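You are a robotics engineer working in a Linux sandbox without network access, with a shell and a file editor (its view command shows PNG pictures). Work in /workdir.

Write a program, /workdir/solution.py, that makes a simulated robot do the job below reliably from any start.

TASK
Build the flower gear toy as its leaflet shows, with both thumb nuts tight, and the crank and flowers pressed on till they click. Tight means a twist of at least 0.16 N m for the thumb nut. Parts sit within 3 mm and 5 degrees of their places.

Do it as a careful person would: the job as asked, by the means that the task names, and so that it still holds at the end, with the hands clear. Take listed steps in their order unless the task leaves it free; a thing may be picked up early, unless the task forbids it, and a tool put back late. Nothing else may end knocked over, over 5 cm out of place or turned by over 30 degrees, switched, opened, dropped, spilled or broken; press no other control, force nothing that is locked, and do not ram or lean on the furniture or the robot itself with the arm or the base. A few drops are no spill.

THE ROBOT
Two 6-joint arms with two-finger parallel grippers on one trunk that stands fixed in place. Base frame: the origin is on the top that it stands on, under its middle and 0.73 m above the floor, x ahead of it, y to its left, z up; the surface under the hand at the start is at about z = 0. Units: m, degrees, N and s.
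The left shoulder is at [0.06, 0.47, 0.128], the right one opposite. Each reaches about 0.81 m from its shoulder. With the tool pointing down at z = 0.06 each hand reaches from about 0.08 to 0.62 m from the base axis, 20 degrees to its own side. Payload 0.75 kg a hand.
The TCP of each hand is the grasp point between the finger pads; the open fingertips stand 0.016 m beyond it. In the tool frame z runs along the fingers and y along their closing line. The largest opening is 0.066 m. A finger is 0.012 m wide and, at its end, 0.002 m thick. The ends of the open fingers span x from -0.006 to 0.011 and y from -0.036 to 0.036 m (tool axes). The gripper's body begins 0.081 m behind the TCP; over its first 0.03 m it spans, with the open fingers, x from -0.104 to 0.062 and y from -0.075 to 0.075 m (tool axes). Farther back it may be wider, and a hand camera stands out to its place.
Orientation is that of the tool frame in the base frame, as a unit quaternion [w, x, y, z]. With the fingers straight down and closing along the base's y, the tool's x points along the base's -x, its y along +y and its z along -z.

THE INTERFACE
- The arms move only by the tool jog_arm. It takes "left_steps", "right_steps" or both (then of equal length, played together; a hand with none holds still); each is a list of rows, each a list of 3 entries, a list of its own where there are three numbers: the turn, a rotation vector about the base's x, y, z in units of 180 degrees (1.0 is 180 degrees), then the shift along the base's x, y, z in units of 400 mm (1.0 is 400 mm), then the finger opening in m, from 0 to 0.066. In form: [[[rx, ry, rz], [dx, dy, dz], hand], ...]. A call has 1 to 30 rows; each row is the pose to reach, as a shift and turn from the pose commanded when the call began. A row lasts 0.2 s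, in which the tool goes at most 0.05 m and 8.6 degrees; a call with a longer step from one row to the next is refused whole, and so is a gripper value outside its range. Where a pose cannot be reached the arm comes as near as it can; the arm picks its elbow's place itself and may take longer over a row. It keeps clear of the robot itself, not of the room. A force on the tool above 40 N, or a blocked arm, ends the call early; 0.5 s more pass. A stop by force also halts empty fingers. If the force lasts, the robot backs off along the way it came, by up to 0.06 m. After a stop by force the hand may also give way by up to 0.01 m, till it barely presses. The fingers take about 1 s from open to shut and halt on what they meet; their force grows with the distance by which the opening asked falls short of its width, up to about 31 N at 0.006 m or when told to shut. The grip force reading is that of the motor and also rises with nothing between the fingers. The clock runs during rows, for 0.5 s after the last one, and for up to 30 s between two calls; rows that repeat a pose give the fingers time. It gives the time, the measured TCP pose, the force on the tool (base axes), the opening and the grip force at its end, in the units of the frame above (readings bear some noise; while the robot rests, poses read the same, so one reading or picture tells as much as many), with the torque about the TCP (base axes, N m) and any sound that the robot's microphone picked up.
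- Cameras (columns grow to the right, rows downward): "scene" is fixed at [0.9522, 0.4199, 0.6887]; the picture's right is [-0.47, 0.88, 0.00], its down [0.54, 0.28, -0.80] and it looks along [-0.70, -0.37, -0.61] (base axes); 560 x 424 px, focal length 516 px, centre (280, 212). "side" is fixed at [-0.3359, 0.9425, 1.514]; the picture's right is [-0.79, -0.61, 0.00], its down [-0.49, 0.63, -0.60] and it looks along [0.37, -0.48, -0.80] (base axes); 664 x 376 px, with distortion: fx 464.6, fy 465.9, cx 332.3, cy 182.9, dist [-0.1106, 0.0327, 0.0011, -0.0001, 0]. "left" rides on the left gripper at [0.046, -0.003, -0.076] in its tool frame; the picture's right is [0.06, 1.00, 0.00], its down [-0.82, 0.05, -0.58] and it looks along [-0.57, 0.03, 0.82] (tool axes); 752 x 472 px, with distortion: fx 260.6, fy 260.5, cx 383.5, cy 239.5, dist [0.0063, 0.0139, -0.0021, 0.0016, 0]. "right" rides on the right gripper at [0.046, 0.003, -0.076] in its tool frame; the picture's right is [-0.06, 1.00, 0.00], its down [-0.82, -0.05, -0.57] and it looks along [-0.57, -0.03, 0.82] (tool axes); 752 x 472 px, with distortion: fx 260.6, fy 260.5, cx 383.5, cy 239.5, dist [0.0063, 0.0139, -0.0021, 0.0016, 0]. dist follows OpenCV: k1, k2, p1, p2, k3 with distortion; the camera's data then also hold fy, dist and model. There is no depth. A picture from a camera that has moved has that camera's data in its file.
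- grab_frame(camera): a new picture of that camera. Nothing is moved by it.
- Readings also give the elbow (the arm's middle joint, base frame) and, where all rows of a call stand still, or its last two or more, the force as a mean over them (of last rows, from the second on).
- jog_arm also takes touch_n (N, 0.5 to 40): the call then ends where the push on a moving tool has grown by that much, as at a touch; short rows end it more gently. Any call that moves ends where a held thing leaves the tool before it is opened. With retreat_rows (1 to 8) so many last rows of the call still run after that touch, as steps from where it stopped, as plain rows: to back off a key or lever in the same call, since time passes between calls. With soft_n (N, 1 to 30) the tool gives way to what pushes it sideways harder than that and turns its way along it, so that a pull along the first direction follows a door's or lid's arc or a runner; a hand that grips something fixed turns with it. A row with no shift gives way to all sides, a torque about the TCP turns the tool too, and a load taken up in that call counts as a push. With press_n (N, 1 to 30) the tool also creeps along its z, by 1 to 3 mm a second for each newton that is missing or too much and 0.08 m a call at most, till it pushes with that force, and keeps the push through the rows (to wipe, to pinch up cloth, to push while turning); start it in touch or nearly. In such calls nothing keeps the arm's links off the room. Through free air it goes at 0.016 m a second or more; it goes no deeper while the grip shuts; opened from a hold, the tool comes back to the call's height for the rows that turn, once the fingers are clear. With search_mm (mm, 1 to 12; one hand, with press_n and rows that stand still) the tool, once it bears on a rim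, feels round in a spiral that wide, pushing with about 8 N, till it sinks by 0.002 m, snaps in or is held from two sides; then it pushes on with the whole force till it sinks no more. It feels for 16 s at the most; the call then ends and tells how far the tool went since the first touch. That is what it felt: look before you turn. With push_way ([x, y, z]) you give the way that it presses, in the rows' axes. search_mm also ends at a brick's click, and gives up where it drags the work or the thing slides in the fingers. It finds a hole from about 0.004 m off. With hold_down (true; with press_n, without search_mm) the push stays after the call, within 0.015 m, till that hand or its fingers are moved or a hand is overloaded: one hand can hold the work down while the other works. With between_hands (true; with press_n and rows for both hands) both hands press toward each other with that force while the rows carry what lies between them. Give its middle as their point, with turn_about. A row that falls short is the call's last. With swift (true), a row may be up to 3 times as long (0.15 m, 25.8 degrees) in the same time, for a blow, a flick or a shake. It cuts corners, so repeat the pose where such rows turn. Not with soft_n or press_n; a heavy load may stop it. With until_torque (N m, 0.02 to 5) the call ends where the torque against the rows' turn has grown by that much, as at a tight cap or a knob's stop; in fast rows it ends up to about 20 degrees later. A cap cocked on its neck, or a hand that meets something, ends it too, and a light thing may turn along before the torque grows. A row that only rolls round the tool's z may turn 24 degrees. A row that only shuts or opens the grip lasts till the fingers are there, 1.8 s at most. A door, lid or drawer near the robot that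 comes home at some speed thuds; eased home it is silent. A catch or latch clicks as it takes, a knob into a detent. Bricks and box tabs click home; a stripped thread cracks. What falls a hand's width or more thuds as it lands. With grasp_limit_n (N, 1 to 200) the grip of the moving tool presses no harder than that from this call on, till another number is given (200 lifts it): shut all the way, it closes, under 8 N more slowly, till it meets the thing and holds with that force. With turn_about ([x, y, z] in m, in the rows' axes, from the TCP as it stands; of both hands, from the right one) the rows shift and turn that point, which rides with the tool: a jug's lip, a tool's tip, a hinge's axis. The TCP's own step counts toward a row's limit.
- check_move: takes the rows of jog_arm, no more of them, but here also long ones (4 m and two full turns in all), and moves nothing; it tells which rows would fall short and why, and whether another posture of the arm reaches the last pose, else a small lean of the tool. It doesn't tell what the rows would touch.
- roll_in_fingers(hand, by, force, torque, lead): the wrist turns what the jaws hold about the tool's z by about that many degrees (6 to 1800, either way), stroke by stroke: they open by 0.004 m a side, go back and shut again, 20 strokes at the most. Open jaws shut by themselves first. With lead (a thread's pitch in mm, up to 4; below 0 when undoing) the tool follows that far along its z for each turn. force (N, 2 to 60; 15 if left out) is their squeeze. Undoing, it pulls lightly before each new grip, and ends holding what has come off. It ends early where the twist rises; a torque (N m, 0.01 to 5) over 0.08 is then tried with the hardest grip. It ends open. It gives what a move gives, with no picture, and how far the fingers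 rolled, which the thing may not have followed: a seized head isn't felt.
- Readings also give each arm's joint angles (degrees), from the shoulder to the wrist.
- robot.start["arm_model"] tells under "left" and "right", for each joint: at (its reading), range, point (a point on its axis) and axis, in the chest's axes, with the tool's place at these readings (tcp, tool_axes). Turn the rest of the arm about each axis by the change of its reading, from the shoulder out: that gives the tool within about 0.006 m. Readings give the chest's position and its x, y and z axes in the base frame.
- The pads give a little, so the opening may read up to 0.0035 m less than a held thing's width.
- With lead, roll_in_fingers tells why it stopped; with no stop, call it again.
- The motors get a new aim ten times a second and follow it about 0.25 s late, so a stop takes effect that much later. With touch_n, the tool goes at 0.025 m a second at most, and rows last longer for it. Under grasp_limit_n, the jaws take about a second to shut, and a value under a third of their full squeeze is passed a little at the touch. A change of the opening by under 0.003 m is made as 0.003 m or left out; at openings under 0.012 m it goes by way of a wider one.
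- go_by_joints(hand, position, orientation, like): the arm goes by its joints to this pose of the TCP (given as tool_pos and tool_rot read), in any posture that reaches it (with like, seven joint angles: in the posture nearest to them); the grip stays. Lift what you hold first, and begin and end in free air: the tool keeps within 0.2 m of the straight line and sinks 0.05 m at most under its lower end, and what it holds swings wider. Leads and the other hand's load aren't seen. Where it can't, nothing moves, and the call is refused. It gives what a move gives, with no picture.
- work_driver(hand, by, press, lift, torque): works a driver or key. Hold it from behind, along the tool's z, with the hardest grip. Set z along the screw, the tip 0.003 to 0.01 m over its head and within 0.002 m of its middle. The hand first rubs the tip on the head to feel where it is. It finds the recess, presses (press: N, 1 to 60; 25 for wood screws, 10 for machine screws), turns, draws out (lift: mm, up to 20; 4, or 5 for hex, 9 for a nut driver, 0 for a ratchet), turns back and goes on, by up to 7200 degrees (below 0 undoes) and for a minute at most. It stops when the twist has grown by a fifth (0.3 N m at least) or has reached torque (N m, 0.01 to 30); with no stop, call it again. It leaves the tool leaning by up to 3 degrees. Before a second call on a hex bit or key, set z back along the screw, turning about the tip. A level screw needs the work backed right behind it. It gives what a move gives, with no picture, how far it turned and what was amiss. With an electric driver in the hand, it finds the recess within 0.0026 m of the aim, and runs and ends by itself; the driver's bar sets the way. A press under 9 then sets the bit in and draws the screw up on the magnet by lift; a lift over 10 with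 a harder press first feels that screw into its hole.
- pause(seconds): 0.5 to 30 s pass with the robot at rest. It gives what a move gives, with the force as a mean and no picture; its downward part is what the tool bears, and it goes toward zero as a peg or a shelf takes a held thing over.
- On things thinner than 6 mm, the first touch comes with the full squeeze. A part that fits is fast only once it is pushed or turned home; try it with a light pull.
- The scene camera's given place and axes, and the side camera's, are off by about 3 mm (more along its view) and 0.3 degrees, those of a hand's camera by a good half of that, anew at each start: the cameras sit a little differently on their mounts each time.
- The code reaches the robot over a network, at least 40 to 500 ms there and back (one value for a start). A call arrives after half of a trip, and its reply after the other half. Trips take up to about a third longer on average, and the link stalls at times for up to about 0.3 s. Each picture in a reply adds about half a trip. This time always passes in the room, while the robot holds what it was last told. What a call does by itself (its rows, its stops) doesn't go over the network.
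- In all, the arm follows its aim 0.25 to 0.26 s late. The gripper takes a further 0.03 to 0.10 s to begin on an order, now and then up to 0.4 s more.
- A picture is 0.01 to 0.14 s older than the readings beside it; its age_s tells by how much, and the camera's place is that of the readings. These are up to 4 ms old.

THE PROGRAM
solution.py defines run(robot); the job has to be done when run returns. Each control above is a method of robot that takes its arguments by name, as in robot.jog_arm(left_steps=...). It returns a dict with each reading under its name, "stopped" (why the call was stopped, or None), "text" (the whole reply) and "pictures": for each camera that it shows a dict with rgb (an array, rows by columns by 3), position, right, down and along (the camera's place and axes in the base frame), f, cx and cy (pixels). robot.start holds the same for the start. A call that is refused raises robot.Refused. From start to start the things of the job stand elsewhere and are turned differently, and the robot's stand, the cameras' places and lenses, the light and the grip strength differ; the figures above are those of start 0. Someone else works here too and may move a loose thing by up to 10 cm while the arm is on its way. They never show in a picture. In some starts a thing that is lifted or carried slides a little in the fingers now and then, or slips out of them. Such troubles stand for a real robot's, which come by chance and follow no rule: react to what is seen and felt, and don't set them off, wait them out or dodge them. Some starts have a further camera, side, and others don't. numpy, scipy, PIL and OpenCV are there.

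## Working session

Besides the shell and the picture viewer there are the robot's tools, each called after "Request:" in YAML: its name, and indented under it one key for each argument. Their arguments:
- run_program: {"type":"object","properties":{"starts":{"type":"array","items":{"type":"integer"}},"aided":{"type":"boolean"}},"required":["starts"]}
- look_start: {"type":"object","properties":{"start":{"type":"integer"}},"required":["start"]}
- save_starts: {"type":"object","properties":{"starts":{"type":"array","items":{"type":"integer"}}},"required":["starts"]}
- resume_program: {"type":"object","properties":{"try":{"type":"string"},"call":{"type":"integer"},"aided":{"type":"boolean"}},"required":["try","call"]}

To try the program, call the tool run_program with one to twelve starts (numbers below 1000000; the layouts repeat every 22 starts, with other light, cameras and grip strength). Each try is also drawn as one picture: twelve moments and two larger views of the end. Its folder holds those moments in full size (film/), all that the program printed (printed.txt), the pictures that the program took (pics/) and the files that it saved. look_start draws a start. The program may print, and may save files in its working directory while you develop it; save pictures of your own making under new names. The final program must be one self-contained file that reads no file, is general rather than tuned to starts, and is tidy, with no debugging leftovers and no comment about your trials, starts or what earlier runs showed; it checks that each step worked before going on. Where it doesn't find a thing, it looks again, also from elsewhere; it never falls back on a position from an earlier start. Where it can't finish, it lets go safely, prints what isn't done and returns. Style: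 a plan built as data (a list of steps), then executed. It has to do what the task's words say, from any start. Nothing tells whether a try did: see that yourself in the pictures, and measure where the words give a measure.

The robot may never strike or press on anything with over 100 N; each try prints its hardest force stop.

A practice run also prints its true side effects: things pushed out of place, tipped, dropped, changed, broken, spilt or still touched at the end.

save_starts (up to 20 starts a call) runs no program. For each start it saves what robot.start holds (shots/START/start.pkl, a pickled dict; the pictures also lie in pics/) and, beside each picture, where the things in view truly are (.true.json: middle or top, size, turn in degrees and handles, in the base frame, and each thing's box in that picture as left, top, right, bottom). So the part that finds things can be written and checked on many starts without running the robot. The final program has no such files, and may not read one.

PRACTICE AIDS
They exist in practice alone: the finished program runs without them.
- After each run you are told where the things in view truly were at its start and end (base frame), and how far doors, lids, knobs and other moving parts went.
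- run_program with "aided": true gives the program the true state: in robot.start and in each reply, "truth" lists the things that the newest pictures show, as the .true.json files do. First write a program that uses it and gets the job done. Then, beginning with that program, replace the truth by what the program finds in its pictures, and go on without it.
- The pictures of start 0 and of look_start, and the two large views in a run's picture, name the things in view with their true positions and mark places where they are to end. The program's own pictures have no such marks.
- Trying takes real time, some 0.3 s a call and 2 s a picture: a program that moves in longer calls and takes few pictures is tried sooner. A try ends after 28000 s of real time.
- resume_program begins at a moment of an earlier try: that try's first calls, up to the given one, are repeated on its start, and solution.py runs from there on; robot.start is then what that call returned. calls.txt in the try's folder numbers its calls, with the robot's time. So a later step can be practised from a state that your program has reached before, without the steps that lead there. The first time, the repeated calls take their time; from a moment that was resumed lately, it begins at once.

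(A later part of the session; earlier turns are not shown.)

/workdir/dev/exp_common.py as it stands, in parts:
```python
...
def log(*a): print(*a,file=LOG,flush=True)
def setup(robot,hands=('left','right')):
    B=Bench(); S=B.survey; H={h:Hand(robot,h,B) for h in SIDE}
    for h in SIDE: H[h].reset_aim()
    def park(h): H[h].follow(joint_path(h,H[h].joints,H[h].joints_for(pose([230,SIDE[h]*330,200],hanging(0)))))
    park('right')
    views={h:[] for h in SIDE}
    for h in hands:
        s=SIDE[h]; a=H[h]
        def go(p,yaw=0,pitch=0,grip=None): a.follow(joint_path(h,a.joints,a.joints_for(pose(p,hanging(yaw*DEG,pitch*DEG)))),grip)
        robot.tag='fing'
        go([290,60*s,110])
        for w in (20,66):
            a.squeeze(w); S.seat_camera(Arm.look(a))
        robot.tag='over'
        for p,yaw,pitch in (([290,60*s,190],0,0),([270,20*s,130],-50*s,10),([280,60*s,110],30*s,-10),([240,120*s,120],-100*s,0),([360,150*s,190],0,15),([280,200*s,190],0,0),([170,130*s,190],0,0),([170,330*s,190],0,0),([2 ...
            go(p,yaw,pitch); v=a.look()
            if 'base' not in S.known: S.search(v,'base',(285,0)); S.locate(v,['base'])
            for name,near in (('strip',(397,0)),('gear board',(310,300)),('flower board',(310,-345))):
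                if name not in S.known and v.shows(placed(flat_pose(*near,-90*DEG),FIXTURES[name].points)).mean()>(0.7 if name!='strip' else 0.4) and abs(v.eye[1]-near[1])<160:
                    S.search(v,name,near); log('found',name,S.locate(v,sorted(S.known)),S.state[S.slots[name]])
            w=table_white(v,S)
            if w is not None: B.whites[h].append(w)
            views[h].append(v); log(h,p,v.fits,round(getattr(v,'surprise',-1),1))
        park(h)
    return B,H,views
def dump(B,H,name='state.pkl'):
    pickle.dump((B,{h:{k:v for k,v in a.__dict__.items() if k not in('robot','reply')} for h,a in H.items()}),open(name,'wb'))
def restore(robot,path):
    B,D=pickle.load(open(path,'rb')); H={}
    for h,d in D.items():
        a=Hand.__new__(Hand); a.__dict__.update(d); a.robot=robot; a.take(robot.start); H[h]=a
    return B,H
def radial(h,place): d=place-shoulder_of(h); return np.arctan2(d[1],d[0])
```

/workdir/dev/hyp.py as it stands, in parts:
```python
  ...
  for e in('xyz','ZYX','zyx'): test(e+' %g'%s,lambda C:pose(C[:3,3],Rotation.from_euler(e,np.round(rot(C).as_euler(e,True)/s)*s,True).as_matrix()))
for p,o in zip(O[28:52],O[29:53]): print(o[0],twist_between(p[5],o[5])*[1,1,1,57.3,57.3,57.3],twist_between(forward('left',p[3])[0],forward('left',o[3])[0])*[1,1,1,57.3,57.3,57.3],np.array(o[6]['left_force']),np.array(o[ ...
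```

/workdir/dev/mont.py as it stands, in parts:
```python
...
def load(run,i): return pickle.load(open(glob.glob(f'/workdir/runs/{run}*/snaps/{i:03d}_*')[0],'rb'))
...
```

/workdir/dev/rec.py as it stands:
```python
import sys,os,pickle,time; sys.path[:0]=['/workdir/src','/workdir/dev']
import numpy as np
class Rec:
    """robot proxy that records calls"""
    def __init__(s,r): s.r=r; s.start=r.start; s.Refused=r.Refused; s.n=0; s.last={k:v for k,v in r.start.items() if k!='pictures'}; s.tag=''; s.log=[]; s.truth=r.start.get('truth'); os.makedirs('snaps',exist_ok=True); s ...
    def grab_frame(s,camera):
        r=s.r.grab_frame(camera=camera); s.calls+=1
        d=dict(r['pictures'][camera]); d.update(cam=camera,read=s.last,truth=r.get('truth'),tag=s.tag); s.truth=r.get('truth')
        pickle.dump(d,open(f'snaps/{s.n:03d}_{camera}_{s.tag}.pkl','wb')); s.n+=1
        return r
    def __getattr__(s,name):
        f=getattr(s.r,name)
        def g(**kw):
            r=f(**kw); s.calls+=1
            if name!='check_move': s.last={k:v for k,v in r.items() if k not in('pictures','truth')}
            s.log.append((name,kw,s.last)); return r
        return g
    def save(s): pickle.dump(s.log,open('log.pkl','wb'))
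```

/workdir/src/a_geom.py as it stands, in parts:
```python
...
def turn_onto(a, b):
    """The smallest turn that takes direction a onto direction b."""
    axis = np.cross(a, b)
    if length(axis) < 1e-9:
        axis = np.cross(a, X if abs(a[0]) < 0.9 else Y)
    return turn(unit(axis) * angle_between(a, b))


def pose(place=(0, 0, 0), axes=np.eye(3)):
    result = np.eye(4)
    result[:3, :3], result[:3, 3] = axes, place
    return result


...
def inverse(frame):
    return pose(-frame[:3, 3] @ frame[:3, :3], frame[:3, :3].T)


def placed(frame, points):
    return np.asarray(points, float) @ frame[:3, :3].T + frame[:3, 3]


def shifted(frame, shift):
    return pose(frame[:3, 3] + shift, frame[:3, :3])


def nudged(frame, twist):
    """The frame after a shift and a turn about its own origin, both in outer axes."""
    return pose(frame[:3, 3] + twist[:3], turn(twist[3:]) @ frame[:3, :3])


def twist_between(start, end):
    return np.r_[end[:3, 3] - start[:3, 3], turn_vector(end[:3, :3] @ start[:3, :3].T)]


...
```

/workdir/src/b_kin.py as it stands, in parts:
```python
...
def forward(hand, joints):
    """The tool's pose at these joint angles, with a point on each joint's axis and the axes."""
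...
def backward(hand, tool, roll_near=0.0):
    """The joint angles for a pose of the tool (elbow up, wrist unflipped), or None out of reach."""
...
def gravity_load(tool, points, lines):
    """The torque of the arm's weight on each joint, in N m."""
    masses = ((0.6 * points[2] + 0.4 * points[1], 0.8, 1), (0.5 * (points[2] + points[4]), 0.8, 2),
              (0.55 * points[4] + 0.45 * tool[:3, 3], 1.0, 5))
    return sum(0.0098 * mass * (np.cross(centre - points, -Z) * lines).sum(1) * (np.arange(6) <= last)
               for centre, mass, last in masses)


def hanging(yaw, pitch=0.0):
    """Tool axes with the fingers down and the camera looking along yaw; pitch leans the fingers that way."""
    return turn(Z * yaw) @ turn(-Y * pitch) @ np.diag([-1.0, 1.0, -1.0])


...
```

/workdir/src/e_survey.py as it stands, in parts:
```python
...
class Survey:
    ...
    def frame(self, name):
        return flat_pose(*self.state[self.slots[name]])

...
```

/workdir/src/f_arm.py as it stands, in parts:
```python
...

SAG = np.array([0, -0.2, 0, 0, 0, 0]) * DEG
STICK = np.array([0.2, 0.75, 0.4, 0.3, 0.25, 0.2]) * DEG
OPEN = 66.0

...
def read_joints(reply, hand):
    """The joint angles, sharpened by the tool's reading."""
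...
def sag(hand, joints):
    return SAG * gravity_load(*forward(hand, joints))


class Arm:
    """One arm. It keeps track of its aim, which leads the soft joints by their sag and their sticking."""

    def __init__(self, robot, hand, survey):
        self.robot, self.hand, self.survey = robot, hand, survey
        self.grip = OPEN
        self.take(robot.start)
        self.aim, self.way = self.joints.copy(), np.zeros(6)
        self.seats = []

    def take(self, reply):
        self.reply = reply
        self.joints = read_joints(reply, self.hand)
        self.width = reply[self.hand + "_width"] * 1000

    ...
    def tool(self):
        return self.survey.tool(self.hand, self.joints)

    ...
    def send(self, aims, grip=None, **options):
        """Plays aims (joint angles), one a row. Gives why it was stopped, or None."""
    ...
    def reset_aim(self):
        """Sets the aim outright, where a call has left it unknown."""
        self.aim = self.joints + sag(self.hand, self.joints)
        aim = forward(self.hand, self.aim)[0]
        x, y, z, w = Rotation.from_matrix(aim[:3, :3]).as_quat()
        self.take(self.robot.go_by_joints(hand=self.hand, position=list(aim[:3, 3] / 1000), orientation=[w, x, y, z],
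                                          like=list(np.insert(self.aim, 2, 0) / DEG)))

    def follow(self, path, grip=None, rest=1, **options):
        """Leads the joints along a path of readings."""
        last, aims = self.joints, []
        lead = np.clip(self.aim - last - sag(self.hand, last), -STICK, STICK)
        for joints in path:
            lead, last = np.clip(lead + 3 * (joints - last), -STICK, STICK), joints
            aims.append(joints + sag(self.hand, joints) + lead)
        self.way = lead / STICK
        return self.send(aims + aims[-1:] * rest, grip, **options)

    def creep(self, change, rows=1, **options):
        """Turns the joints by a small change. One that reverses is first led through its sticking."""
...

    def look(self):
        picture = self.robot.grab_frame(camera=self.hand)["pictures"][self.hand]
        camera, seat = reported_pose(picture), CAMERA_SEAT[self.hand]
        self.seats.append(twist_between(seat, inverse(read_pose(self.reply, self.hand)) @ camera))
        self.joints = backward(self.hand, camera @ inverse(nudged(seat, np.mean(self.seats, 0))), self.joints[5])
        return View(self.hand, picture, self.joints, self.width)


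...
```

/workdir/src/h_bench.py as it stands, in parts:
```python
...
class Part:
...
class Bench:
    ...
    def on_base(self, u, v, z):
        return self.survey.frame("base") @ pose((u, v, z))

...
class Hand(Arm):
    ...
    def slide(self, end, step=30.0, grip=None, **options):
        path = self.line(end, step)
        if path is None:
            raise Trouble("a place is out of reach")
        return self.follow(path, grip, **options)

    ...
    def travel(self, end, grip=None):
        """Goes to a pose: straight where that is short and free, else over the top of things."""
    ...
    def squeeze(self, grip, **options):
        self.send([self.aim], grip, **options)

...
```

```bash
cd /workdir; python3 - <<'E'
import pickle,numpy as np,itertools,glob
np.set_printoptions(precision=2,suppress=True,linewidth=220,floatmode='fixed',sign=' ')
L=pickle.load(open(sorted(glob.glob('runs/*/id.pkl'))[-1],'rb'))
for tag,g in itertools.groupby(L,lambda e:e[0]):
    g=list(g); A=np.degrees([e[1] for e in g]); Q=np.degrees([e[2] for e in g])
    print(tag,'step',np.round((A[-1]-A[0])/(len(A)-1),3).tolist(),'lead0',A[0]-Q[0])
    for j in range(6):
        if np.abs(A[-1,j]-A[0,j])>.1 or np.ptp(Q[:,j])>.12 and j!=5: print('   ',j,Q[:,j]-Q[0,j])
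E
```

```text
roll step [0.0, 0.0, 0.0, 0.0, 0.0, -0.1] lead0 [ 0.12 -1.13  0.01 -0.12 -0.19 -0.14]
    2 [ 0.00  0.05  0.17  0.18  0.23  0.23  0.22  0.23  0.23  0.25  0.25  0.25  0.25  0.25  0.26  0.25  0.25  0.26  0.27  0.27]
    3 [ 0.00  0.00 -0.01 -0.06 -0.06 -0.06 -0.06 -0.11 -0.11 -0.09 -0.09 -0.09 -0.09 -0.09 -0.09 -0.12 -0.12 -0.12 -0.15 -0.15]
    5 [ 0.00  0.00 -0.22 -0.20 -0.42 -0.42 -0.42 -0.72 -0.72 -1.01 -1.01 -1.01 -1.23 -1.23 -1.23 -1.50 -1.50 -1.50 -1.74 -1.74]
pitch step [-0.0, 0.066, -0.123, 0.0, 0.157, 0.0] lead0 [ 0.05 -0.39 -0.86  0.08  0.15  0.28]
    1 [ 0.00  0.01  0.00  0.23  0.25  0.29  0.29  0.50  0.50  0.52  0.53  0.76  0.83  0.84  0.88  0.89  1.04  1.10  1.13  1.14]
    2 [ 0.00 -0.03 -0.03 -0.34 -0.38 -0.46 -0.46 -0.92 -0.94 -0.99 -1.01 -1.31 -1.51 -1.55 -1.63 -1.64 -2.01 -2.14 -2.19 -2.20]
    3 [ 0.00  0.11  0.12  0.09  0.07  0.06  0.04  0.07  0.07  0.07  0.07  0.06  0.06  0.05  0.05  0.05 -0.00  0.06  0.04  0.06]
    4 [ 0.00  0.05  0.01  0.51  0.55  0.60  0.57  1.31  1.31  1.33  1.33  1.81  1.93  1.98  2.02  2.01  2.70  2.78  2.81  2.80]
z step [0.0, 0.008, 0.026, 0.0, -0.034, 0.0] lead0 [ 0.04 -1.52  0.09  0.04 -0.48  0.20]
    1 [ 0.00 -0.01 -0.02 -0.02 -0.04 -0.06 -0.08 -0.07 -0.07 -0.09 -0.11 -0.11 -0.12 -0.10 -0.11 -0.12 -0.12 -0.12 -0.15 -0.14]
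    2 [ 0.00  0.04  0.06  0.06  0.09  0.14  0.16  0.16  0.16  0.21  0.26  0.26  0.28  0.25  0.27  0.31  0.32  0.33  0.37  0.36]
    4 [ 0.00 -0.04 -0.03 -0.03 -0.08 -0.11 -0.12 -0.25 -0.24 -0.29 -0.32 -0.32 -0.31 -0.39 -0.39 -0.43 -0.42 -0.42 -0.46 -0.59]
tan step [-0.024, 0.0, -0.0, 0.007, 0.0, -0.026] lead0 [-0.07 -1.37 -0.29  0.19 -0.10 -0.03]
    0 [ 0.00  0.00  0.00  0.00  0.00  0.01 -0.03 -0.04 -0.20 -0.20 -0.20 -0.20 -0.21 -0.25 -0.27 -0.27 -0.46 -0.47 -0.47 -0.47]
    1 [ 0.00 -0.01 -0.02 -0.03 -0.04 -0.04 -0.05 -0.06 -0.08 -0.09 -0.10 -0.11 -0.11 -0.12 -0.12 -0.14 -0.14 -0.14 -0.15 -0.16]
    3 [ 0.00 -0.00 -0.00  0.01  0.01  0.01 -0.00  0.01  0.08  0.08  0.08  0.08  0.08  0.11  0.10  0.10  0.16  0.17  0.17  0.15]
    4 [ 0.00  0.04  0.05  0.06  0.06  0.06  0.07  0.07  0.15  0.15  0.16  0.16  0.16  0.17  0.17  0.15  0.15  0.15  0.16  0.14]
    5 [ 0.00 -0.00 -0.00 -0.10 -0.10 -0.10 -0.11 -0.12 -0.31 -0.31 -0.31 -0.31 -0.32 -0.39 -0.40 -0.40 -0.61 -0.61 -0.61 -0.61]
rad step [0.0, 0.041, -0.065, 0.0, 0.025, 0.0] lead0 [ 0.18 -0.50 -0.65  0.04 -0.18  0.32]
    1 [ 0.00  0.00  0.02  0.02  0.17  0.19  0.20  0.22  0.22  0.32  0.40  0.43  0.47  0.49  0.52  0.54  0.80  0.80  0.80  0.91]
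    2 [ 0.00 -0.02 -0.07 -0.09 -0.22 -0.31 -0.31 -0.37 -0.38 -0.59 -0.60 -0.66 -0.73 -0.79 -0.86 -0.91 -1.19 -1.21 -1.22 -1.40]
    4 [ 0.00 -0.03 -0.00 -0.00  0.09  0.11  0.08  0.11  0.10  0.29  0.27  0.29  0.28  0.31  0.35  0.37  0.40  0.40  0.40  0.49]
j0 w0 step [0.025, 0.0, 0.0, 0.0, 0.0, 0.0] lead0 [ 0.03 -1.38 -0.43  0.22  0.14  0.01]
    0 [ 0.00  0.00  0.00  0.01  0.01  0.01  0.01  0.02  0.01  0.02  0.11  0.12  0.12  0.17  0.18  0.21]
    1 [ 0.00 -0.01 -0.01 -0.03 -0.05 -0.07 -0.07 -0.10 -0.12 -0.12 -0.11 -0.12 -0.10 -0.13 -0.14 -0.20]
j0 w2 step [0.025, 0.0, 0.0, 0.0, 0.0, 0.0] lead0 [ 0.14 -1.22 -0.46 -0.13 -0.17  0.09]
    0 [ 0.00  0.01 -0.00  0.02  0.03  0.11  0.07  0.13  0.19  0.20  0.28  0.27  0.28  0.27  0.29  0.38]
    2 [ 0.00 -0.02 -0.01 -0.04 -0.01 -0.03 -0.05 -0.09 -0.12 -0.11 -0.17 -0.17 -0.19 -0.18 -0.19 -0.21]
    3 [ 0.00  0.10 -0.15 -0.13 -0.05 -0.13 -0.10  0.16 -0.16 -0.10 -0.24 -0.13 -0.22 -0.11 -0.01 -0.10]
    4 [ 0.00 -0.02 -0.02 -0.00 -0.10 -0.40 -0.00  0.04  0.08  0.10 -0.17 -0.16 -0.00 -0.08 -0.10 -0.09]
j1 w0 step [0.0, 0.03, 0.0, 0.0, 0.0, 0.0] lead0 [-0.01 -0.46 -0.24  0.03 -0.07  0.11]
    1 [ 0.00  0.01  0.03  0.05  0.06  0.08  0.09  0.08  0.11  0.17  0.20  0.22  0.22  0.25  0.27  0.26]
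    2 [ 0.00  0.00  0.00 -0.00 -0.01 -0.00 -0.00  0.06  0.10  0.08  0.07  0.07  0.09  0.10  0.10  0.14]
    4 [ 0.00 -0.00 -0.02  0.01 -0.00 -0.01 -0.02 -0.12 -0.10 -0.09 -0.08 -0.09 -0.16 -0.18 -0.19 -0.34]
j1 w2 step [0.0, 0.03, 0.0, 0.0, 0.0, 0.0] lead0 [ 0.01 -0.58 -0.38  0.10 -0.09 -0.21]
    1 [ 0.00  0.01  0.01  0.02  0.03  0.11  0.10  0.15  0.21  0.26  0.30  0.44  0.45  0.50  0.51  0.52]
    3 [ 0.00 -0.10  0.19  0.00 -0.04  0.20  0.07  0.03 -0.07 -0.01 -0.21 -0.12 -0.29 -0.20  0.00 -0.09]
    4 [ 0.00  0.01 -0.00  0.01  0.12  0.06 -0.07 -0.11 -0.14 -0.12 -0.03  0.28 -0.03 -0.00 -0.05 -0.03]
j2 w0 step [0.0, 0.0, -0.04, 0.0, 0.0, 0.0] lead0 [-0.00 -1.11 -0.73  0.12 -0.03 -0.17]
    2 [ 0.00 -0.34 -0.36 -0.37 -0.38 -0.39 -0.43 -0.67 -0.70 -0.70 -0.77 -0.75 -0.76 -0.78 -0.79 -0.91]
    4 [ 0.00  0.26  0.23  0.15  0.13  0.10  0.14  0.22  0.22  0.23  0.23  0.14  0.14  0.13  0.14  0.11]
j2 w2 step [0.0, 0.0, -0.04, 0.0, 0.0, 0.0] lead0 [ 0.06 -1.14 -0.57  0.09  0.03  0.09]
    2 [ 0.00 -0.30 -0.29 -0.33 -0.40 -0.41 -0.41 -0.42 -0.45 -0.52 -0.55 -0.72 -0.71 -0.73 -0.79 -0.80]
    3 [ 0.00 -0.13 -0.11 -0.10 -0.05 -0.13  0.02 -0.10 -0.08  0.02 -0.04 -0.07 -0.10 -0.21 -0.07 -0.16]
    4 [ 0.00  0.29 -0.12  0.06 -0.06 -0.07 -0.10 -0.11 -0.21 -0.09 -0.01  0.12 -0.20 -0.21 -0.17 -0.19]
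j4 w0 step [0.0, 0.0, 0.0, 0.0, 0.06, 0.0] lead0 [ 0.04 -1.17  0.01  0.21  0.71 -0.09]
    2 [ 0.00 -0.03  0.08  0.15  0.16  0.15  0.12  0.12  0.12  0.13  0.18  0.17  0.22  0.21  0.23  0.23]
    3 [ 0.00 -0.01 -0.04 -0.04 -0.09  0.10  0.10  0.10  0.10  0.10  0.10  0.09  0.09  0.13  0.13  0.13]
    4 [ 0.00  0.09  0.08  0.06  0.08  0.78  0.84  0.83  0.83  0.83  0.78  0.82  0.79  1.24  1.26  1.26]
j4 w2 step [0.0, 0.0, 0.0, 0.0, 0.06, 0.0] lead0 [ 0.07 -1.18 -0.25  0.12  0.52 -0.13]
    2 [ 0.00  0.02  0.00  0.02  0.03  0.07  0.09  0.10  0.10  0.08  0.09  0.10  0.13  0.21  0.20  0.21]
    3 [ 0.00 -0.17  0.10  0.03 -0.20  0.14 -0.10 -0.08  0.03 -0.07 -0.07  0.12 -0.07  0.11  0.02 -0.07]
    4 [ 0.00  0.16  0.18  0.18  0.19  0.25  0.26  0.69  0.60  0.56  0.56  0.57  0.63  0.51  0.78  0.80]
```

```bash
cd /workdir/dev; cat > fric.py <<'E'
import sys,pickle; sys.path[:0]=['/workdir/src']
from f_arm import *
np.set_printoptions(precision=3,suppress=True,linewidth=220,floatmode='fixed',sign=' ')
def series(run,h):
    L=pickle.load(open(f'/workdir/runs/{run}/log.pkl','rb')); C=None; out=[]; last=None
    for i,(name,kw,r) in enumerate(L):
        if name=='go_by_joints' and kw['hand']==h:
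            o=kw['orientation']; C=pose(np.array(kw['position'])*1000,Rotation.from_quat([*o[1:],o[0]]).as_matrix()); continue
        if name!='jog_arm' or h+'_steps' not in kw or C is None: continue
        if r['stopped'] or len(kw)>1: C=None; continue
        q=read_joints(r,h)
        P=[C]+[nudged(C,np.r_[np.array(row[1])*400,np.array(row[0])*np.pi]) for row in kw[h+'_steps']]; C=P[-1]
        A=[backward(h,p,q[5]) for p in P]
        if any(a is None for a in A) or len(A)<4: continue
        A=np.array(A); d=A[-1]-A[-4]; mono=(np.diff(A[-4:],axis=0)*np.sign(d)>-1e-4).all(0)
        out.append((A[-1]-q,np.where(mono&(np.abs(d)>2.5*DEG),np.sign(d),0),gravity_load(*forward(h,q)),np.abs(A[-2]-A[-3])))
    return [np.array(c) for c in zip(*out)]
for run in sys.argv[1:]:
  for h in SIDE:
    S=series(run,h)
    if not S or len(S[0])<15: continue
    lead,way,load,speed=S; print(run,h,len(lead))
    for j in range(6):
        m=way[:,j]!=0
        if m.sum()<8: continue
        M=np.c_[load[m,j],way[m,j],way[m,j]*np.abs(load[m,j])] if j in(1,2) else way[m,j][:,None] if j!=4 else np.c_[load[m,j],way[m,j]]
        y=lead[m,j]/DEG; w=np.ones(len(y))
        for _ in range(5): c=np.linalg.lstsq(M*w[:,None],y*w,rcond=None)[0]; e=y-M@c; w=1/np.sqrt(1+(e/.2)**2)
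        print('   ',j,m.sum(),c,'sd %.2f'%e.std(),'load',load[m,j].min().round(1),load[m,j].max().round(1))
E
python3 fric.py 009_start16 009_start23 011_start2 011_start4 2>&1 | head -70
```

```text
009_start16 left 34
    0 23 [ 0.145] sd 0.22 load 0.0 0.0
    1 22 [-0.145  0.086  0.099] sd 0.16 load 1.3 7.9
    2 21 [-0.102  0.518 -0.036] sd 0.17 load 3.6 4.2
    4 15 [-1.216  0.202] sd 0.18 load -0.0 0.2
    5 28 [ 0.256] sd 0.29 load -0.0 0.0
009_start16 right 41
    0 31 [ 0.037] sd 0.25 load 0.0 0.0
    1 26 [-0.151  0.171  0.081] sd 0.23 load 1.4 7.9
    2 27 [-0.079  0.348  0.012] sd 0.23 load 3.6 4.2
    4 12 [-1.230  0.162] sd 0.27 load -0.0 0.2
    5 35 [ 0.119] sd 0.25 load -0.0 0.0
009_start23 left 34
    0 23 [ 0.127] sd 0.22 load 0.0 0.0
    1 22 [-0.172  0.187  0.066] sd 0.22 load 1.3 7.9
    2 22 [-0.078  1.531 -0.297] sd 0.22 load 3.6 4.2
    4 17 [-0.748  0.310] sd 0.16 load -0.0 0.3
    5 26 [ 0.246] sd 0.28 load -0.0 0.0
009_start23 right 38
    0 26 [-0.028] sd 0.25 load 0.0 0.0
    1 22 [-0.134  0.221  0.077] sd 0.20 load 1.3 9.1
    2 24 [-0.104 -0.985  0.388] sd 0.33 load 3.6 4.2
    4 14 [-0.436  0.229] sd 0.34 load -0.0 0.1
    5 30 [ 0.115] sd 0.26 load -0.0 0.0
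011_start2 left 38
    1 13 [-0.162  0.312  0.021] sd 0.19 load 1.4 9.0
    2 18 [-0.095  0.012  0.108] sd 0.19 load 3.5 4.4
    4 19 [-0.153  0.333] sd 0.19 load -0.0 0.4
    5 13 [ 0.229] sd 0.21 load -0.0 0.0
011_start4 left 38
    1 13 [-0.127 -0.225  0.149] sd 0.23 load 1.3 9.1
    2 17 [-0.164  1.235 -0.123] sd 0.24 load 3.4 4.4
    4 18 [-0.143  0.372] sd 0.18 load -0.0 0.4
    5 13 [ 0.363] sd 0.44 load -0.0 0.0
```

```bash
cd /workdir; python3 - <<'E'
s=open('src/f_arm.py').read()
s=s.replace('''SAG = np.array([0, -0.2, 0, 0, 0, 0]) * DEG
STICK = np.array([0.2, 0.75, 0.4, 0.3, 0.25, 0.2]) * DEG
''','''SAG = np.array([0, -0.15, -0.09, 0, -0.8, 0]) * DEG
STICK, STICK_BY_LOAD = np.array([[0.1, 0.17, 0.42, 0.15, 0.2, 0.2], [0, 0.08, 0, 0, 0, 0]]) * DEG
''')
s=s.replace('''

class Arm:''','''

def sticking(hand, joints):
    return STICK + STICK_BY_LOAD * np.abs(gravity_load(*forward(hand, joints)))


class Arm:''')
a=s.index('    def follow('); b=s.index('    def look(')
s=s[:a]+'''    def follow(self, path, grip=None, rest=1, **options):
        """Leads the joints along a path of readings."""
        last, aims = self.joints, []
        lead = self.aim - last - sag(self.hand, last)
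        for joints in path:
            most = sticking(self.hand, joints)
            lead, last = np.clip(lead + 3 * (joints - last), -most, most), joints
            aims.append(joints + sag(self.hand, joints) + lead)
        return self.send(aims + aims[-1:] * rest, grip, **options)

'''+s[b:]
s=s.replace("self.aim, self.way = self.joints.copy(), np.zeros(6)","self.aim = self.joints.copy()")
open('src/f_arm.py','w').write(s)
E
cat > solution.py <<'E'
import sys; sys.path.insert(0,'/workdir/dev')
from exp_common import *
def run(robot):
    robot=Rec(robot)
    try: work(robot)
    finally: robot.save()
def work(robot):
    B,H=restore(robot,'/workdir/runs/011_start2/state0.pkl'); S=B.survey; a=H['left']
    for k,at in enumerate(AXLE_STORE):
        p=B.parts['axle%d'%k]=Part('axle%d'%k,AXLE); p.frame=S.frame('gear board')@pose(at)
    for k,col in enumerate(('green','red','yellow','blue','pink')):
        p=B.parts['axle%d'%k]
        goal=B.on_base(HOLES[col],AXLE_LINE,BASE_TOP)
        pitch=(0,0,15,25,32)[k]*DEG; yaw=radial('left',goal[:3,3]) if k else 0
        R=hanging(yaw,pitch); Rg=hanging(radial('left',p.frame[:3,3]),pitch)
        def grasp(): return pose(placed(S.frame('gear board')@pose(AXLE_STORE[k]),[0,0,17.5+k*.5])-Rg@[3.4,0,14],Rg)
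        robot.tag='pick%d'%k
        a.travel(shifted(grasp(),-Rg[:,2]*30),20); v=a.look()
        F0=S.frame('gear board')@pose(AXLE_STORE[k])
        g=grasp(); a.slide(g,5); log(k,'at grasp',twist_between(g,a.tool)*[1,1,1,57,57,57])
        a.squeeze(0); log('width',a.width,a.reply['left_finger_force'],twist_between(g,a.tool)*[1,1,1,57,57,57])
        a.held,a.in_hand=p,inverse(a.tool)@F0; a.in_hand[1,3]=-(placed(a.in_hand,[0,0,18])[1]-a.in_hand[1,3])
        a.look()
        a.slide(shifted(a.tool,Z*20),2.5); log('lift',a.width,a.reply['left_force'])
        robot.tag='ins%d'%k
        off=np.array([(0,0,0),(1,0,0),(0,2,0),(-1.5,-1.5,0),(0,0,0)][k])
        def target(up):
            G=B.on_base(HOLES[col],AXLE_LINE,BASE_TOP+up); cur=pose(axes=R)@a.in_hand
            Rt=turn_onto(cur[:3,2],Z)@R; return pose(G[:3,3]+off-Rt@a.in_hand[:3,3],Rt)
        def tip(): return placed(inverse(B.on_base(HOLES[col],AXLE_LINE,BASE_TOP)),(a.tool@a.in_hand)[:3,3]),((a.tool@a.in_hand)[:2,2]/DEG),(a.aim-a.joints)/DEG
        a.travel(target(20)); v=a.look(); log('hover',tip())
        a.slide(target(1.5),3); v=a.look(); log('low',tip())
        t0=a.reply['t']; down=list(forward('left',a.joints)[0][:3,:3]@a.tool[:3,:3].T@-Z)
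        r=robot.jog_arm(left_steps=[[[0,0,0],[0,0,0],0.0]]*3,press_n=8,search_mm=3.5,push_way=down); a.take(r)
        log('search',r['stopped'],r['t']-t0,tip(),r['text'][:420].replace('\n',' | ')); a.look()
        a.squeeze(0); log('idle',tip(),a.reply['left_force'])
        a.squeeze(14); log('open',tip(),a.reply['left_force']); a.held=None; p.frame=B.on_base(HOLES[col],AXLE_LINE,12)
        a.slide(shifted(a.tool,-a.tool[:3,2]*40),10); log('up',(a.aim-a.joints)/DEG, twist_between(forward('left',a.aim)[0],forward('left',a.joints)[0])); a.reset_aim(); a.squeeze(40); a.look()
    dump(B,H); log('calls',robot.calls)
E
```

```text
(no output)
```

Request:
resume_program:
  try: "011_start2"
  call: 31

```text
start 2: the program crashed; ended at 200 s after 74 calls; force stops 0; side effects: none; picture: runs/013_start2/film.png
truly, at the start (base frame, m): gear toy base middle [0.28, -0.025, 0.027], turned -90.0 degrees; green hub gear middle [0.287, 0.243, 0.034], turned -85.0 degrees; red hub gear middle [0.39, 0.393, 0.034], turned 67.0 degrees; yellow hub gear middle [0.28, 0.356, 0.034], turned -51.0 degrees; blue hub gear middle [0.371, 0.193, 0.034], turned 33.0 degrees; pink hub gear middle [0.373, 0.295, 0.034], turned -17.0 degrees; bridge strip middle [0.4, -0.025, 0.018], turned -90.0 degrees; gift sign middle [0.235, -0.4, 0.026], turned -90.0 degrees; green crank middle [0.38, -0.179, 0.008], turned -98.0 degrees; red flower middle [0.391, -0.356, 0.028], turned -135.0 degrees; yellow flower middle [0.303, -0.438, 0.028], turned -135.0 degrees; blue flower middle [0.33, -0.375, 0.028], turned 41.0 degrees; pink flower middle [0.276, -0.298, 0.028], turned -90.0 degrees; thumb nut middle [0.185, -0.221, 0.007], turned -46.0 degrees; thumb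 nut middle [0.204, -0.329, 0.024], turned -15.0 degrees; bridge rest middle [0.4, -0.025, 0.007], turned -90.0 degrees
truly, at the end (base frame, m): gear toy base middle [0.298, -0.012, 0.027], turned -94.0 degrees; steel axle middle [0.317, 0.081, 0.027], turned -58.0 degrees; green hub gear middle [0.286, 0.243, 0.034], turned -85.0 degrees; steel axle middle [0.313, 0.029, 0.027], turned -105.0 degrees; red hub gear middle [0.389, 0.393, 0.034], turned 67.0 degrees; steel axle middle [0.292, -0.031, 0.041], turned -100.0 degrees; yellow hub gear middle [0.279, 0.357, 0.034], turned -51.0 degrees; steel axle middle [0.292, -0.083, 0.041], turned -98.0 degrees; blue hub gear middle [0.369, 0.193, 0.034], turned 33.0 degrees; steel axle middle [0.219, 0.202, 0.022], turned -85.0 degrees; pink hub gear middle [0.371, 0.296, 0.034], turned -17.0 degrees; bridge strip middle [0.4, -0.025, 0.018], turned -90.0 degrees; gift sign middle [0.235, -0.4, 0.026], turned -90.0 degrees; green crank middle [0.38, -0.179, 0.008], turned -98.0 degrees; red flower middle [0.391, -0.356, 0.028], turned -135.0 degrees; yellow flower middle [0.303, -0.438, 0.028], turned -135.0 degrees
Traceback (most recent call last):
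  File "solution.py", line 5, in run
    try: work(robot)
         ~~~~^^^^^^^
  File "solution.py", line 20, in work
    g=grasp(); a.slide(g,5); log(k,'at grasp',twist_between(g,a.tool)*[1,1,1,57,57,57])
               ~~~~~~~^^^^^
  File "/workdir/src/h_bench.py", line 89, in slide
    raise Trouble("a place is out of reach")
h_bench.Trouble: a place is out of reach
```

```bash
cd /workdir; R=$(ls -d runs/* | tail -1); echo $R; sed 's/array//g' $R/log.txt | cut -c1-700
```

```text
runs/013_start2
0 at grasp [-0.39 -0.64  0.03  0.02  0.35 -0.11]
width 4.6 32.7 [-0.81  0.06 -0.81  0.22  0.25  0.36]
lift 4.6 [-0.2, -0.4, -7.1]
hover (([-0.24, -0.75, 20.01]), ([-0.1 ,  0.11]), ([ 0.05, -0.21, -0.2 ,  0.16,  0.01, -0.18]))
low (([0.13, 0.02, 2.67]), ([0.06, 0.18]), ([-0.06, -0.29,  0.13, -0.01, -0.26,  0.05]))
search None 18.300000000000004 (([  0.31,   0.63, -14.76]), ([0.04, 0.19]), ([-0.01, -1.7 , -1.1 , -0.01,  2.4 ,  0.47])) t: 69.4 | left_tool_pos: [0.2957, 0.0664, 0.0404] | left_tool_rot: [0.015, 0.02, 1.0, 0.008] | left_force: [-6.0, 8.8, 10.7] | left_mean force: [-1.06, 0.87, 10.61] | left_moment: [-0.17, 0.0, 0.12] | left_width: 0.0046 | left_finger_force: 32.9 | left_joint angles: [60.5, 28.1, 0.0, 86.4, -2.1, 65.3, 59.0] | left_elbow: [0.1549, 0.3011, 0.365] | right_tool_pos: [0.2283, -0.3333, 0.1991] | right_tool_rot: [0.004, 0.001, 1.0, 0.002] | right_
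idle (([  0.42,   0.52, -14.74]), ([0.01, 0.22]), ([-0.02, -1.69, -1.11, -0.01,  2.43,  0.63])) [-5.0, 7.8, 11.1]
open (([  0.44,   0.53, -14.73]), ([-0.02,  0.21]), ([-0.03, -1.68, -1.12,  0.03,  2.45,  0.67])) [2.6, -3.1, 0.0]
up [-0.14 -3.56 -2.33 -0.13  3.28 -0.15] [ -3.2    2.21 -40.79   0.04   0.02  -0.  ]
1 at grasp [-0.9   0.26 -0.05  0.19  0.2   0.26]
width 4.6 33.8 [-0.95  0.35 -1.01  0.32  0.31  0.26]
lift 4.6 [-0.8, -0.2, -6.6]
hover (([ 0.22,  0.71, 20.71]), ([-0.16,  0.01]), ([-0.03, -0.28, -0.09, -0.03, -0.18, -0.23]))
low (([-0.56,  0.4 ,  2.17]), ([ 0.05, -0.08]), ([-0.13, -0.36, -0.  ,  0.14, -0.32, -0.34]))
search None 18.30000000000001 (([ -1.57,  -0.1 , -15.02]), ([0.59, 1.69]), ([ 0.44, -0.14, -3.82, -1.23,  4.56,  4.33])) t: 110.9 | left_tool_pos: [0.2925, 0.0156, 0.0401] | left_tool_rot: [0.012, 0.551, 0.834, 0.004] | left_force: [-12.5, 5.5, 8.3] | left_mean force: [-1.62, -1.5, 10.36] | left_moment: [-0.17, -0.07, 0.06] | left_width: 0.0046 | left_finger_force: 32.7 | left_joint angles: [63.3, 35.7, 0.0, 73.2, -1.2, 70.2, -3.2] | left_elbow: [0.1601, 0.2701, 0.337] | right_tool_pos: [0.2281, -0.3335, 0.1995] | right_tool_rot: [0.004, 0.001, 1.0, 0.002] | 
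idle (([ -1.69,   0.38, -15.35]), ([0.76, 1.7 ]), ([ 0.47, -0.19, -3.74, -1.31,  4.45,  4.64])) [-12.9, 4.9, 9.4]
open (([ -3.94,   4.  , -15.68]), ([0.85, 1.47]), ([ 0.94, -0.35, -3.51, -1.29,  4.13,  4.72])) [-11.4, 4.9, 9.3]
up [ 4.53 -2.49 -4.66 -0.5   4.41  4.44] [ 29.13  26.73 -45.98   0.04   0.03   0.  ]
2 at grasp [-0.79 -0.63 -0.2  -0.29 -0.11 -0.07]
width 4.6 33.1 [-0.88 -0.45 -0.56 -0.2  -0.04 -0.08]
lift 4.6 [-1.0, 0.0, -6.8]
hover (([-1.47, -1.37, 20.6 ]), ([-0.1 , -0.05]), ([-0.09, -0.43,  0.13,  0.16, -0.43, -0.3 ]))
low (([-2.02, -0.47,  1.55]), ([ 0.06, -0.  ]), ([-0.11, -0.43, -0.04, -0.03, -0.38,  0.17]))
search None 17.5 (([ 1.79,  1.35, -0.35]), ([-0.38,  1.03]), ([ 0.  , -0.6 , -0.33, -0.38,  1.2 ,  1.19])) t: 149.8 | left_tool_pos: [0.2906, -0.0348, 0.0561] | left_tool_rot: [0.128, 0.549, 0.823, -0.065] | left_force: [-4.6, 6.8, 13.2] | left_mean force: [0.39, -1.24, 10.69] | left_moment: [0.27, 0.1, 0.02] | left_width: 0.0046 | left_finger_force: 33.3 | left_joint angles: [66.0, 33.4, 0.0, 75.7, -1.9, 54.5, -0.5] | left_elbow: [0.1469, 0.2741, 0.3461] | right_tool_pos: [0.2281, -0.3336, 0.1995] | right_tool_rot: [0.004, 0.001, 1.0, 0.002] | 
idle (([ 1.88,  1.26, -0.59]), ([-0.28,  1.11]), ([ 0.04, -0.6 , -0.33, -0.49,  1.25,  1.22])) [-1.7, 4.7, 11.6]
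open (([ 1.48,  1.01, -0.64]), ([-0.36,  0.91]), ([-0.03, -0.62, -0.29, -0.29,  1.08,  1.16])) [0.4, -2.0, 0.2]
up [-0.01 -3.16 -1.17 -0.17  1.76  0.32] [ -1.12   0.77 -35.36   0.04   0.02  -0.01]
3 at grasp [ 0.1   0.06 -0.5   0.13 -0.22  0.15]
width 4.6 32.8 [-0.76 -0.21 -0.55 -0.07 -0.    0.11]
lift 4.6 [-0.1, -0.1, -6.8]
hover (([ 2.96, -3.47, 20.08]), ([-0.01,  0.09]), ([-0.06, -0.54,  0.13, -0.16, -0.43,  0.21]))
low (([ 2.4 , -1.59,  2.47]), ([-0.01,  0.12]), ([-0.14, -0.52,  0.31, -0.12, -0.6 , -0.03]))
search None 17.69999999999999 (([ 6.95,  0.58, -0.74]), ([-0.53,  1.51]), ([-0.09, -0.82, -0.29, -0.21,  1.77, -0.06])) t: 189.6 | left_tool_pos: [0.2872, -0.0835, 0.0564] | left_tool_rot: [0.202, 0.545, 0.805, -0.117] | left_force: [1.4, -4.4, 12.3] | left_mean force: [0.3, -0.89, 10.42] | left_moment: [0.21, 0.18, 0.02] | left_width: 0.0046 | left_finger_force: 32.9 | left_joint angles: [68.3, 36.2, 0.0, 73.3, -2.7, 43.7, 1.5] | left_elbow: [0.1431, 0.2612, 0.3351] | right_tool_pos: [0.2281, -0.3336, 0.1995] | right_tool_rot: [0.004, 0.001, 1.0, 0.002] | r
idle (([ 6.83,  0.71, -0.66]), ([-0.5 ,  1.57]), ([-0.1 , -0.79, -0.36, -0.19,  1.86, -0.25])) [2.0, -4.6, 12.6]
open (([ 8.84,  1.55, -0.02]), ([-0.76,  2.11]), ([-0.1 , -0.81, -0.4 , -0.18,  2.52, -0.23])) [2.1, -6.8, 1.6]
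up [-0.08 -2.78 -1.67  0.03  2.59 -0.32] [ -1.45   0.71 -35.1    0.03   0.01   0.  ]
```

```bash
cd /workdir; ls; ls src dev runs tmp | head -120; wc -l src/*.py dev/*.py solution.py
```

```text
dev
pics
runs
shots
solution.py
src
start0
tmp
dev:
__pycache__
colstat.py
crops.py
exp_common.py
exp_data.py
find1.py
fit2.py
fitdims.py
fric.py
geo0.py
hyp.py
leaf.py
lib0.py
mont.py
off.py
ov.py
pegs.py
rec.py
showparts.py
torq.py

runs:
003_start9
004_start0
005_start0
006_start1
006_start2
006_start5
007_start1
007_start2
008_start1
009_start12
009_start16
009_start18
009_start23
010_start16
011_start2
011_start4
012_start2
013_start2

src:
__pycache__
a_geom.py
b_kin.py
c_things.py
d_sight.py
e_survey.py
f_arm.py
g_parts.py
h_bench.py

tmp:
009_start12.pkl
009_start16.pkl
009_start18.pkl
009_start23.pkl
a.png
b.png
cal.pkl
cal.py
err.py
err2.py
f_crank.txt
f_flower.txt
f_hub.txt
f_nut.txt
id.py
id2.py
inst.pkl
m1.py
m_scene_0.png
m_scene_12.png
t1.py
t2.py
t3.py
t4.py
t5.py
t6.py
t7.py
t8.py
t9.py
  178 src/a_geom.py
  108 src/b_kin.py
   67 src/c_things.py
  121 src/d_sight.py
  219 src/e_survey.py
  107 src/f_arm.py
  169 src/g_parts.py
  141 src/h_bench.py
   34 dev/colstat.py
   14 dev/crops.py
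   39 dev/exp_common.py
   43 dev/exp_data.py
   20 dev/find1.py
   40 dev/fit2.py
   52 dev/fitdims.py
   29 dev/fric.py
   98 dev/geo0.py
   15 dev/hyp.py
    8 dev/leaf.py
   40 dev/lib0.py
   17 dev/mont.py
   61 dev/off.py
   13 dev/ov.py
    8 dev/pegs.py
   18 dev/rec.py
   18 dev/showparts.py
   19 dev/torq.py
   39 solution.py
 1735 total
```

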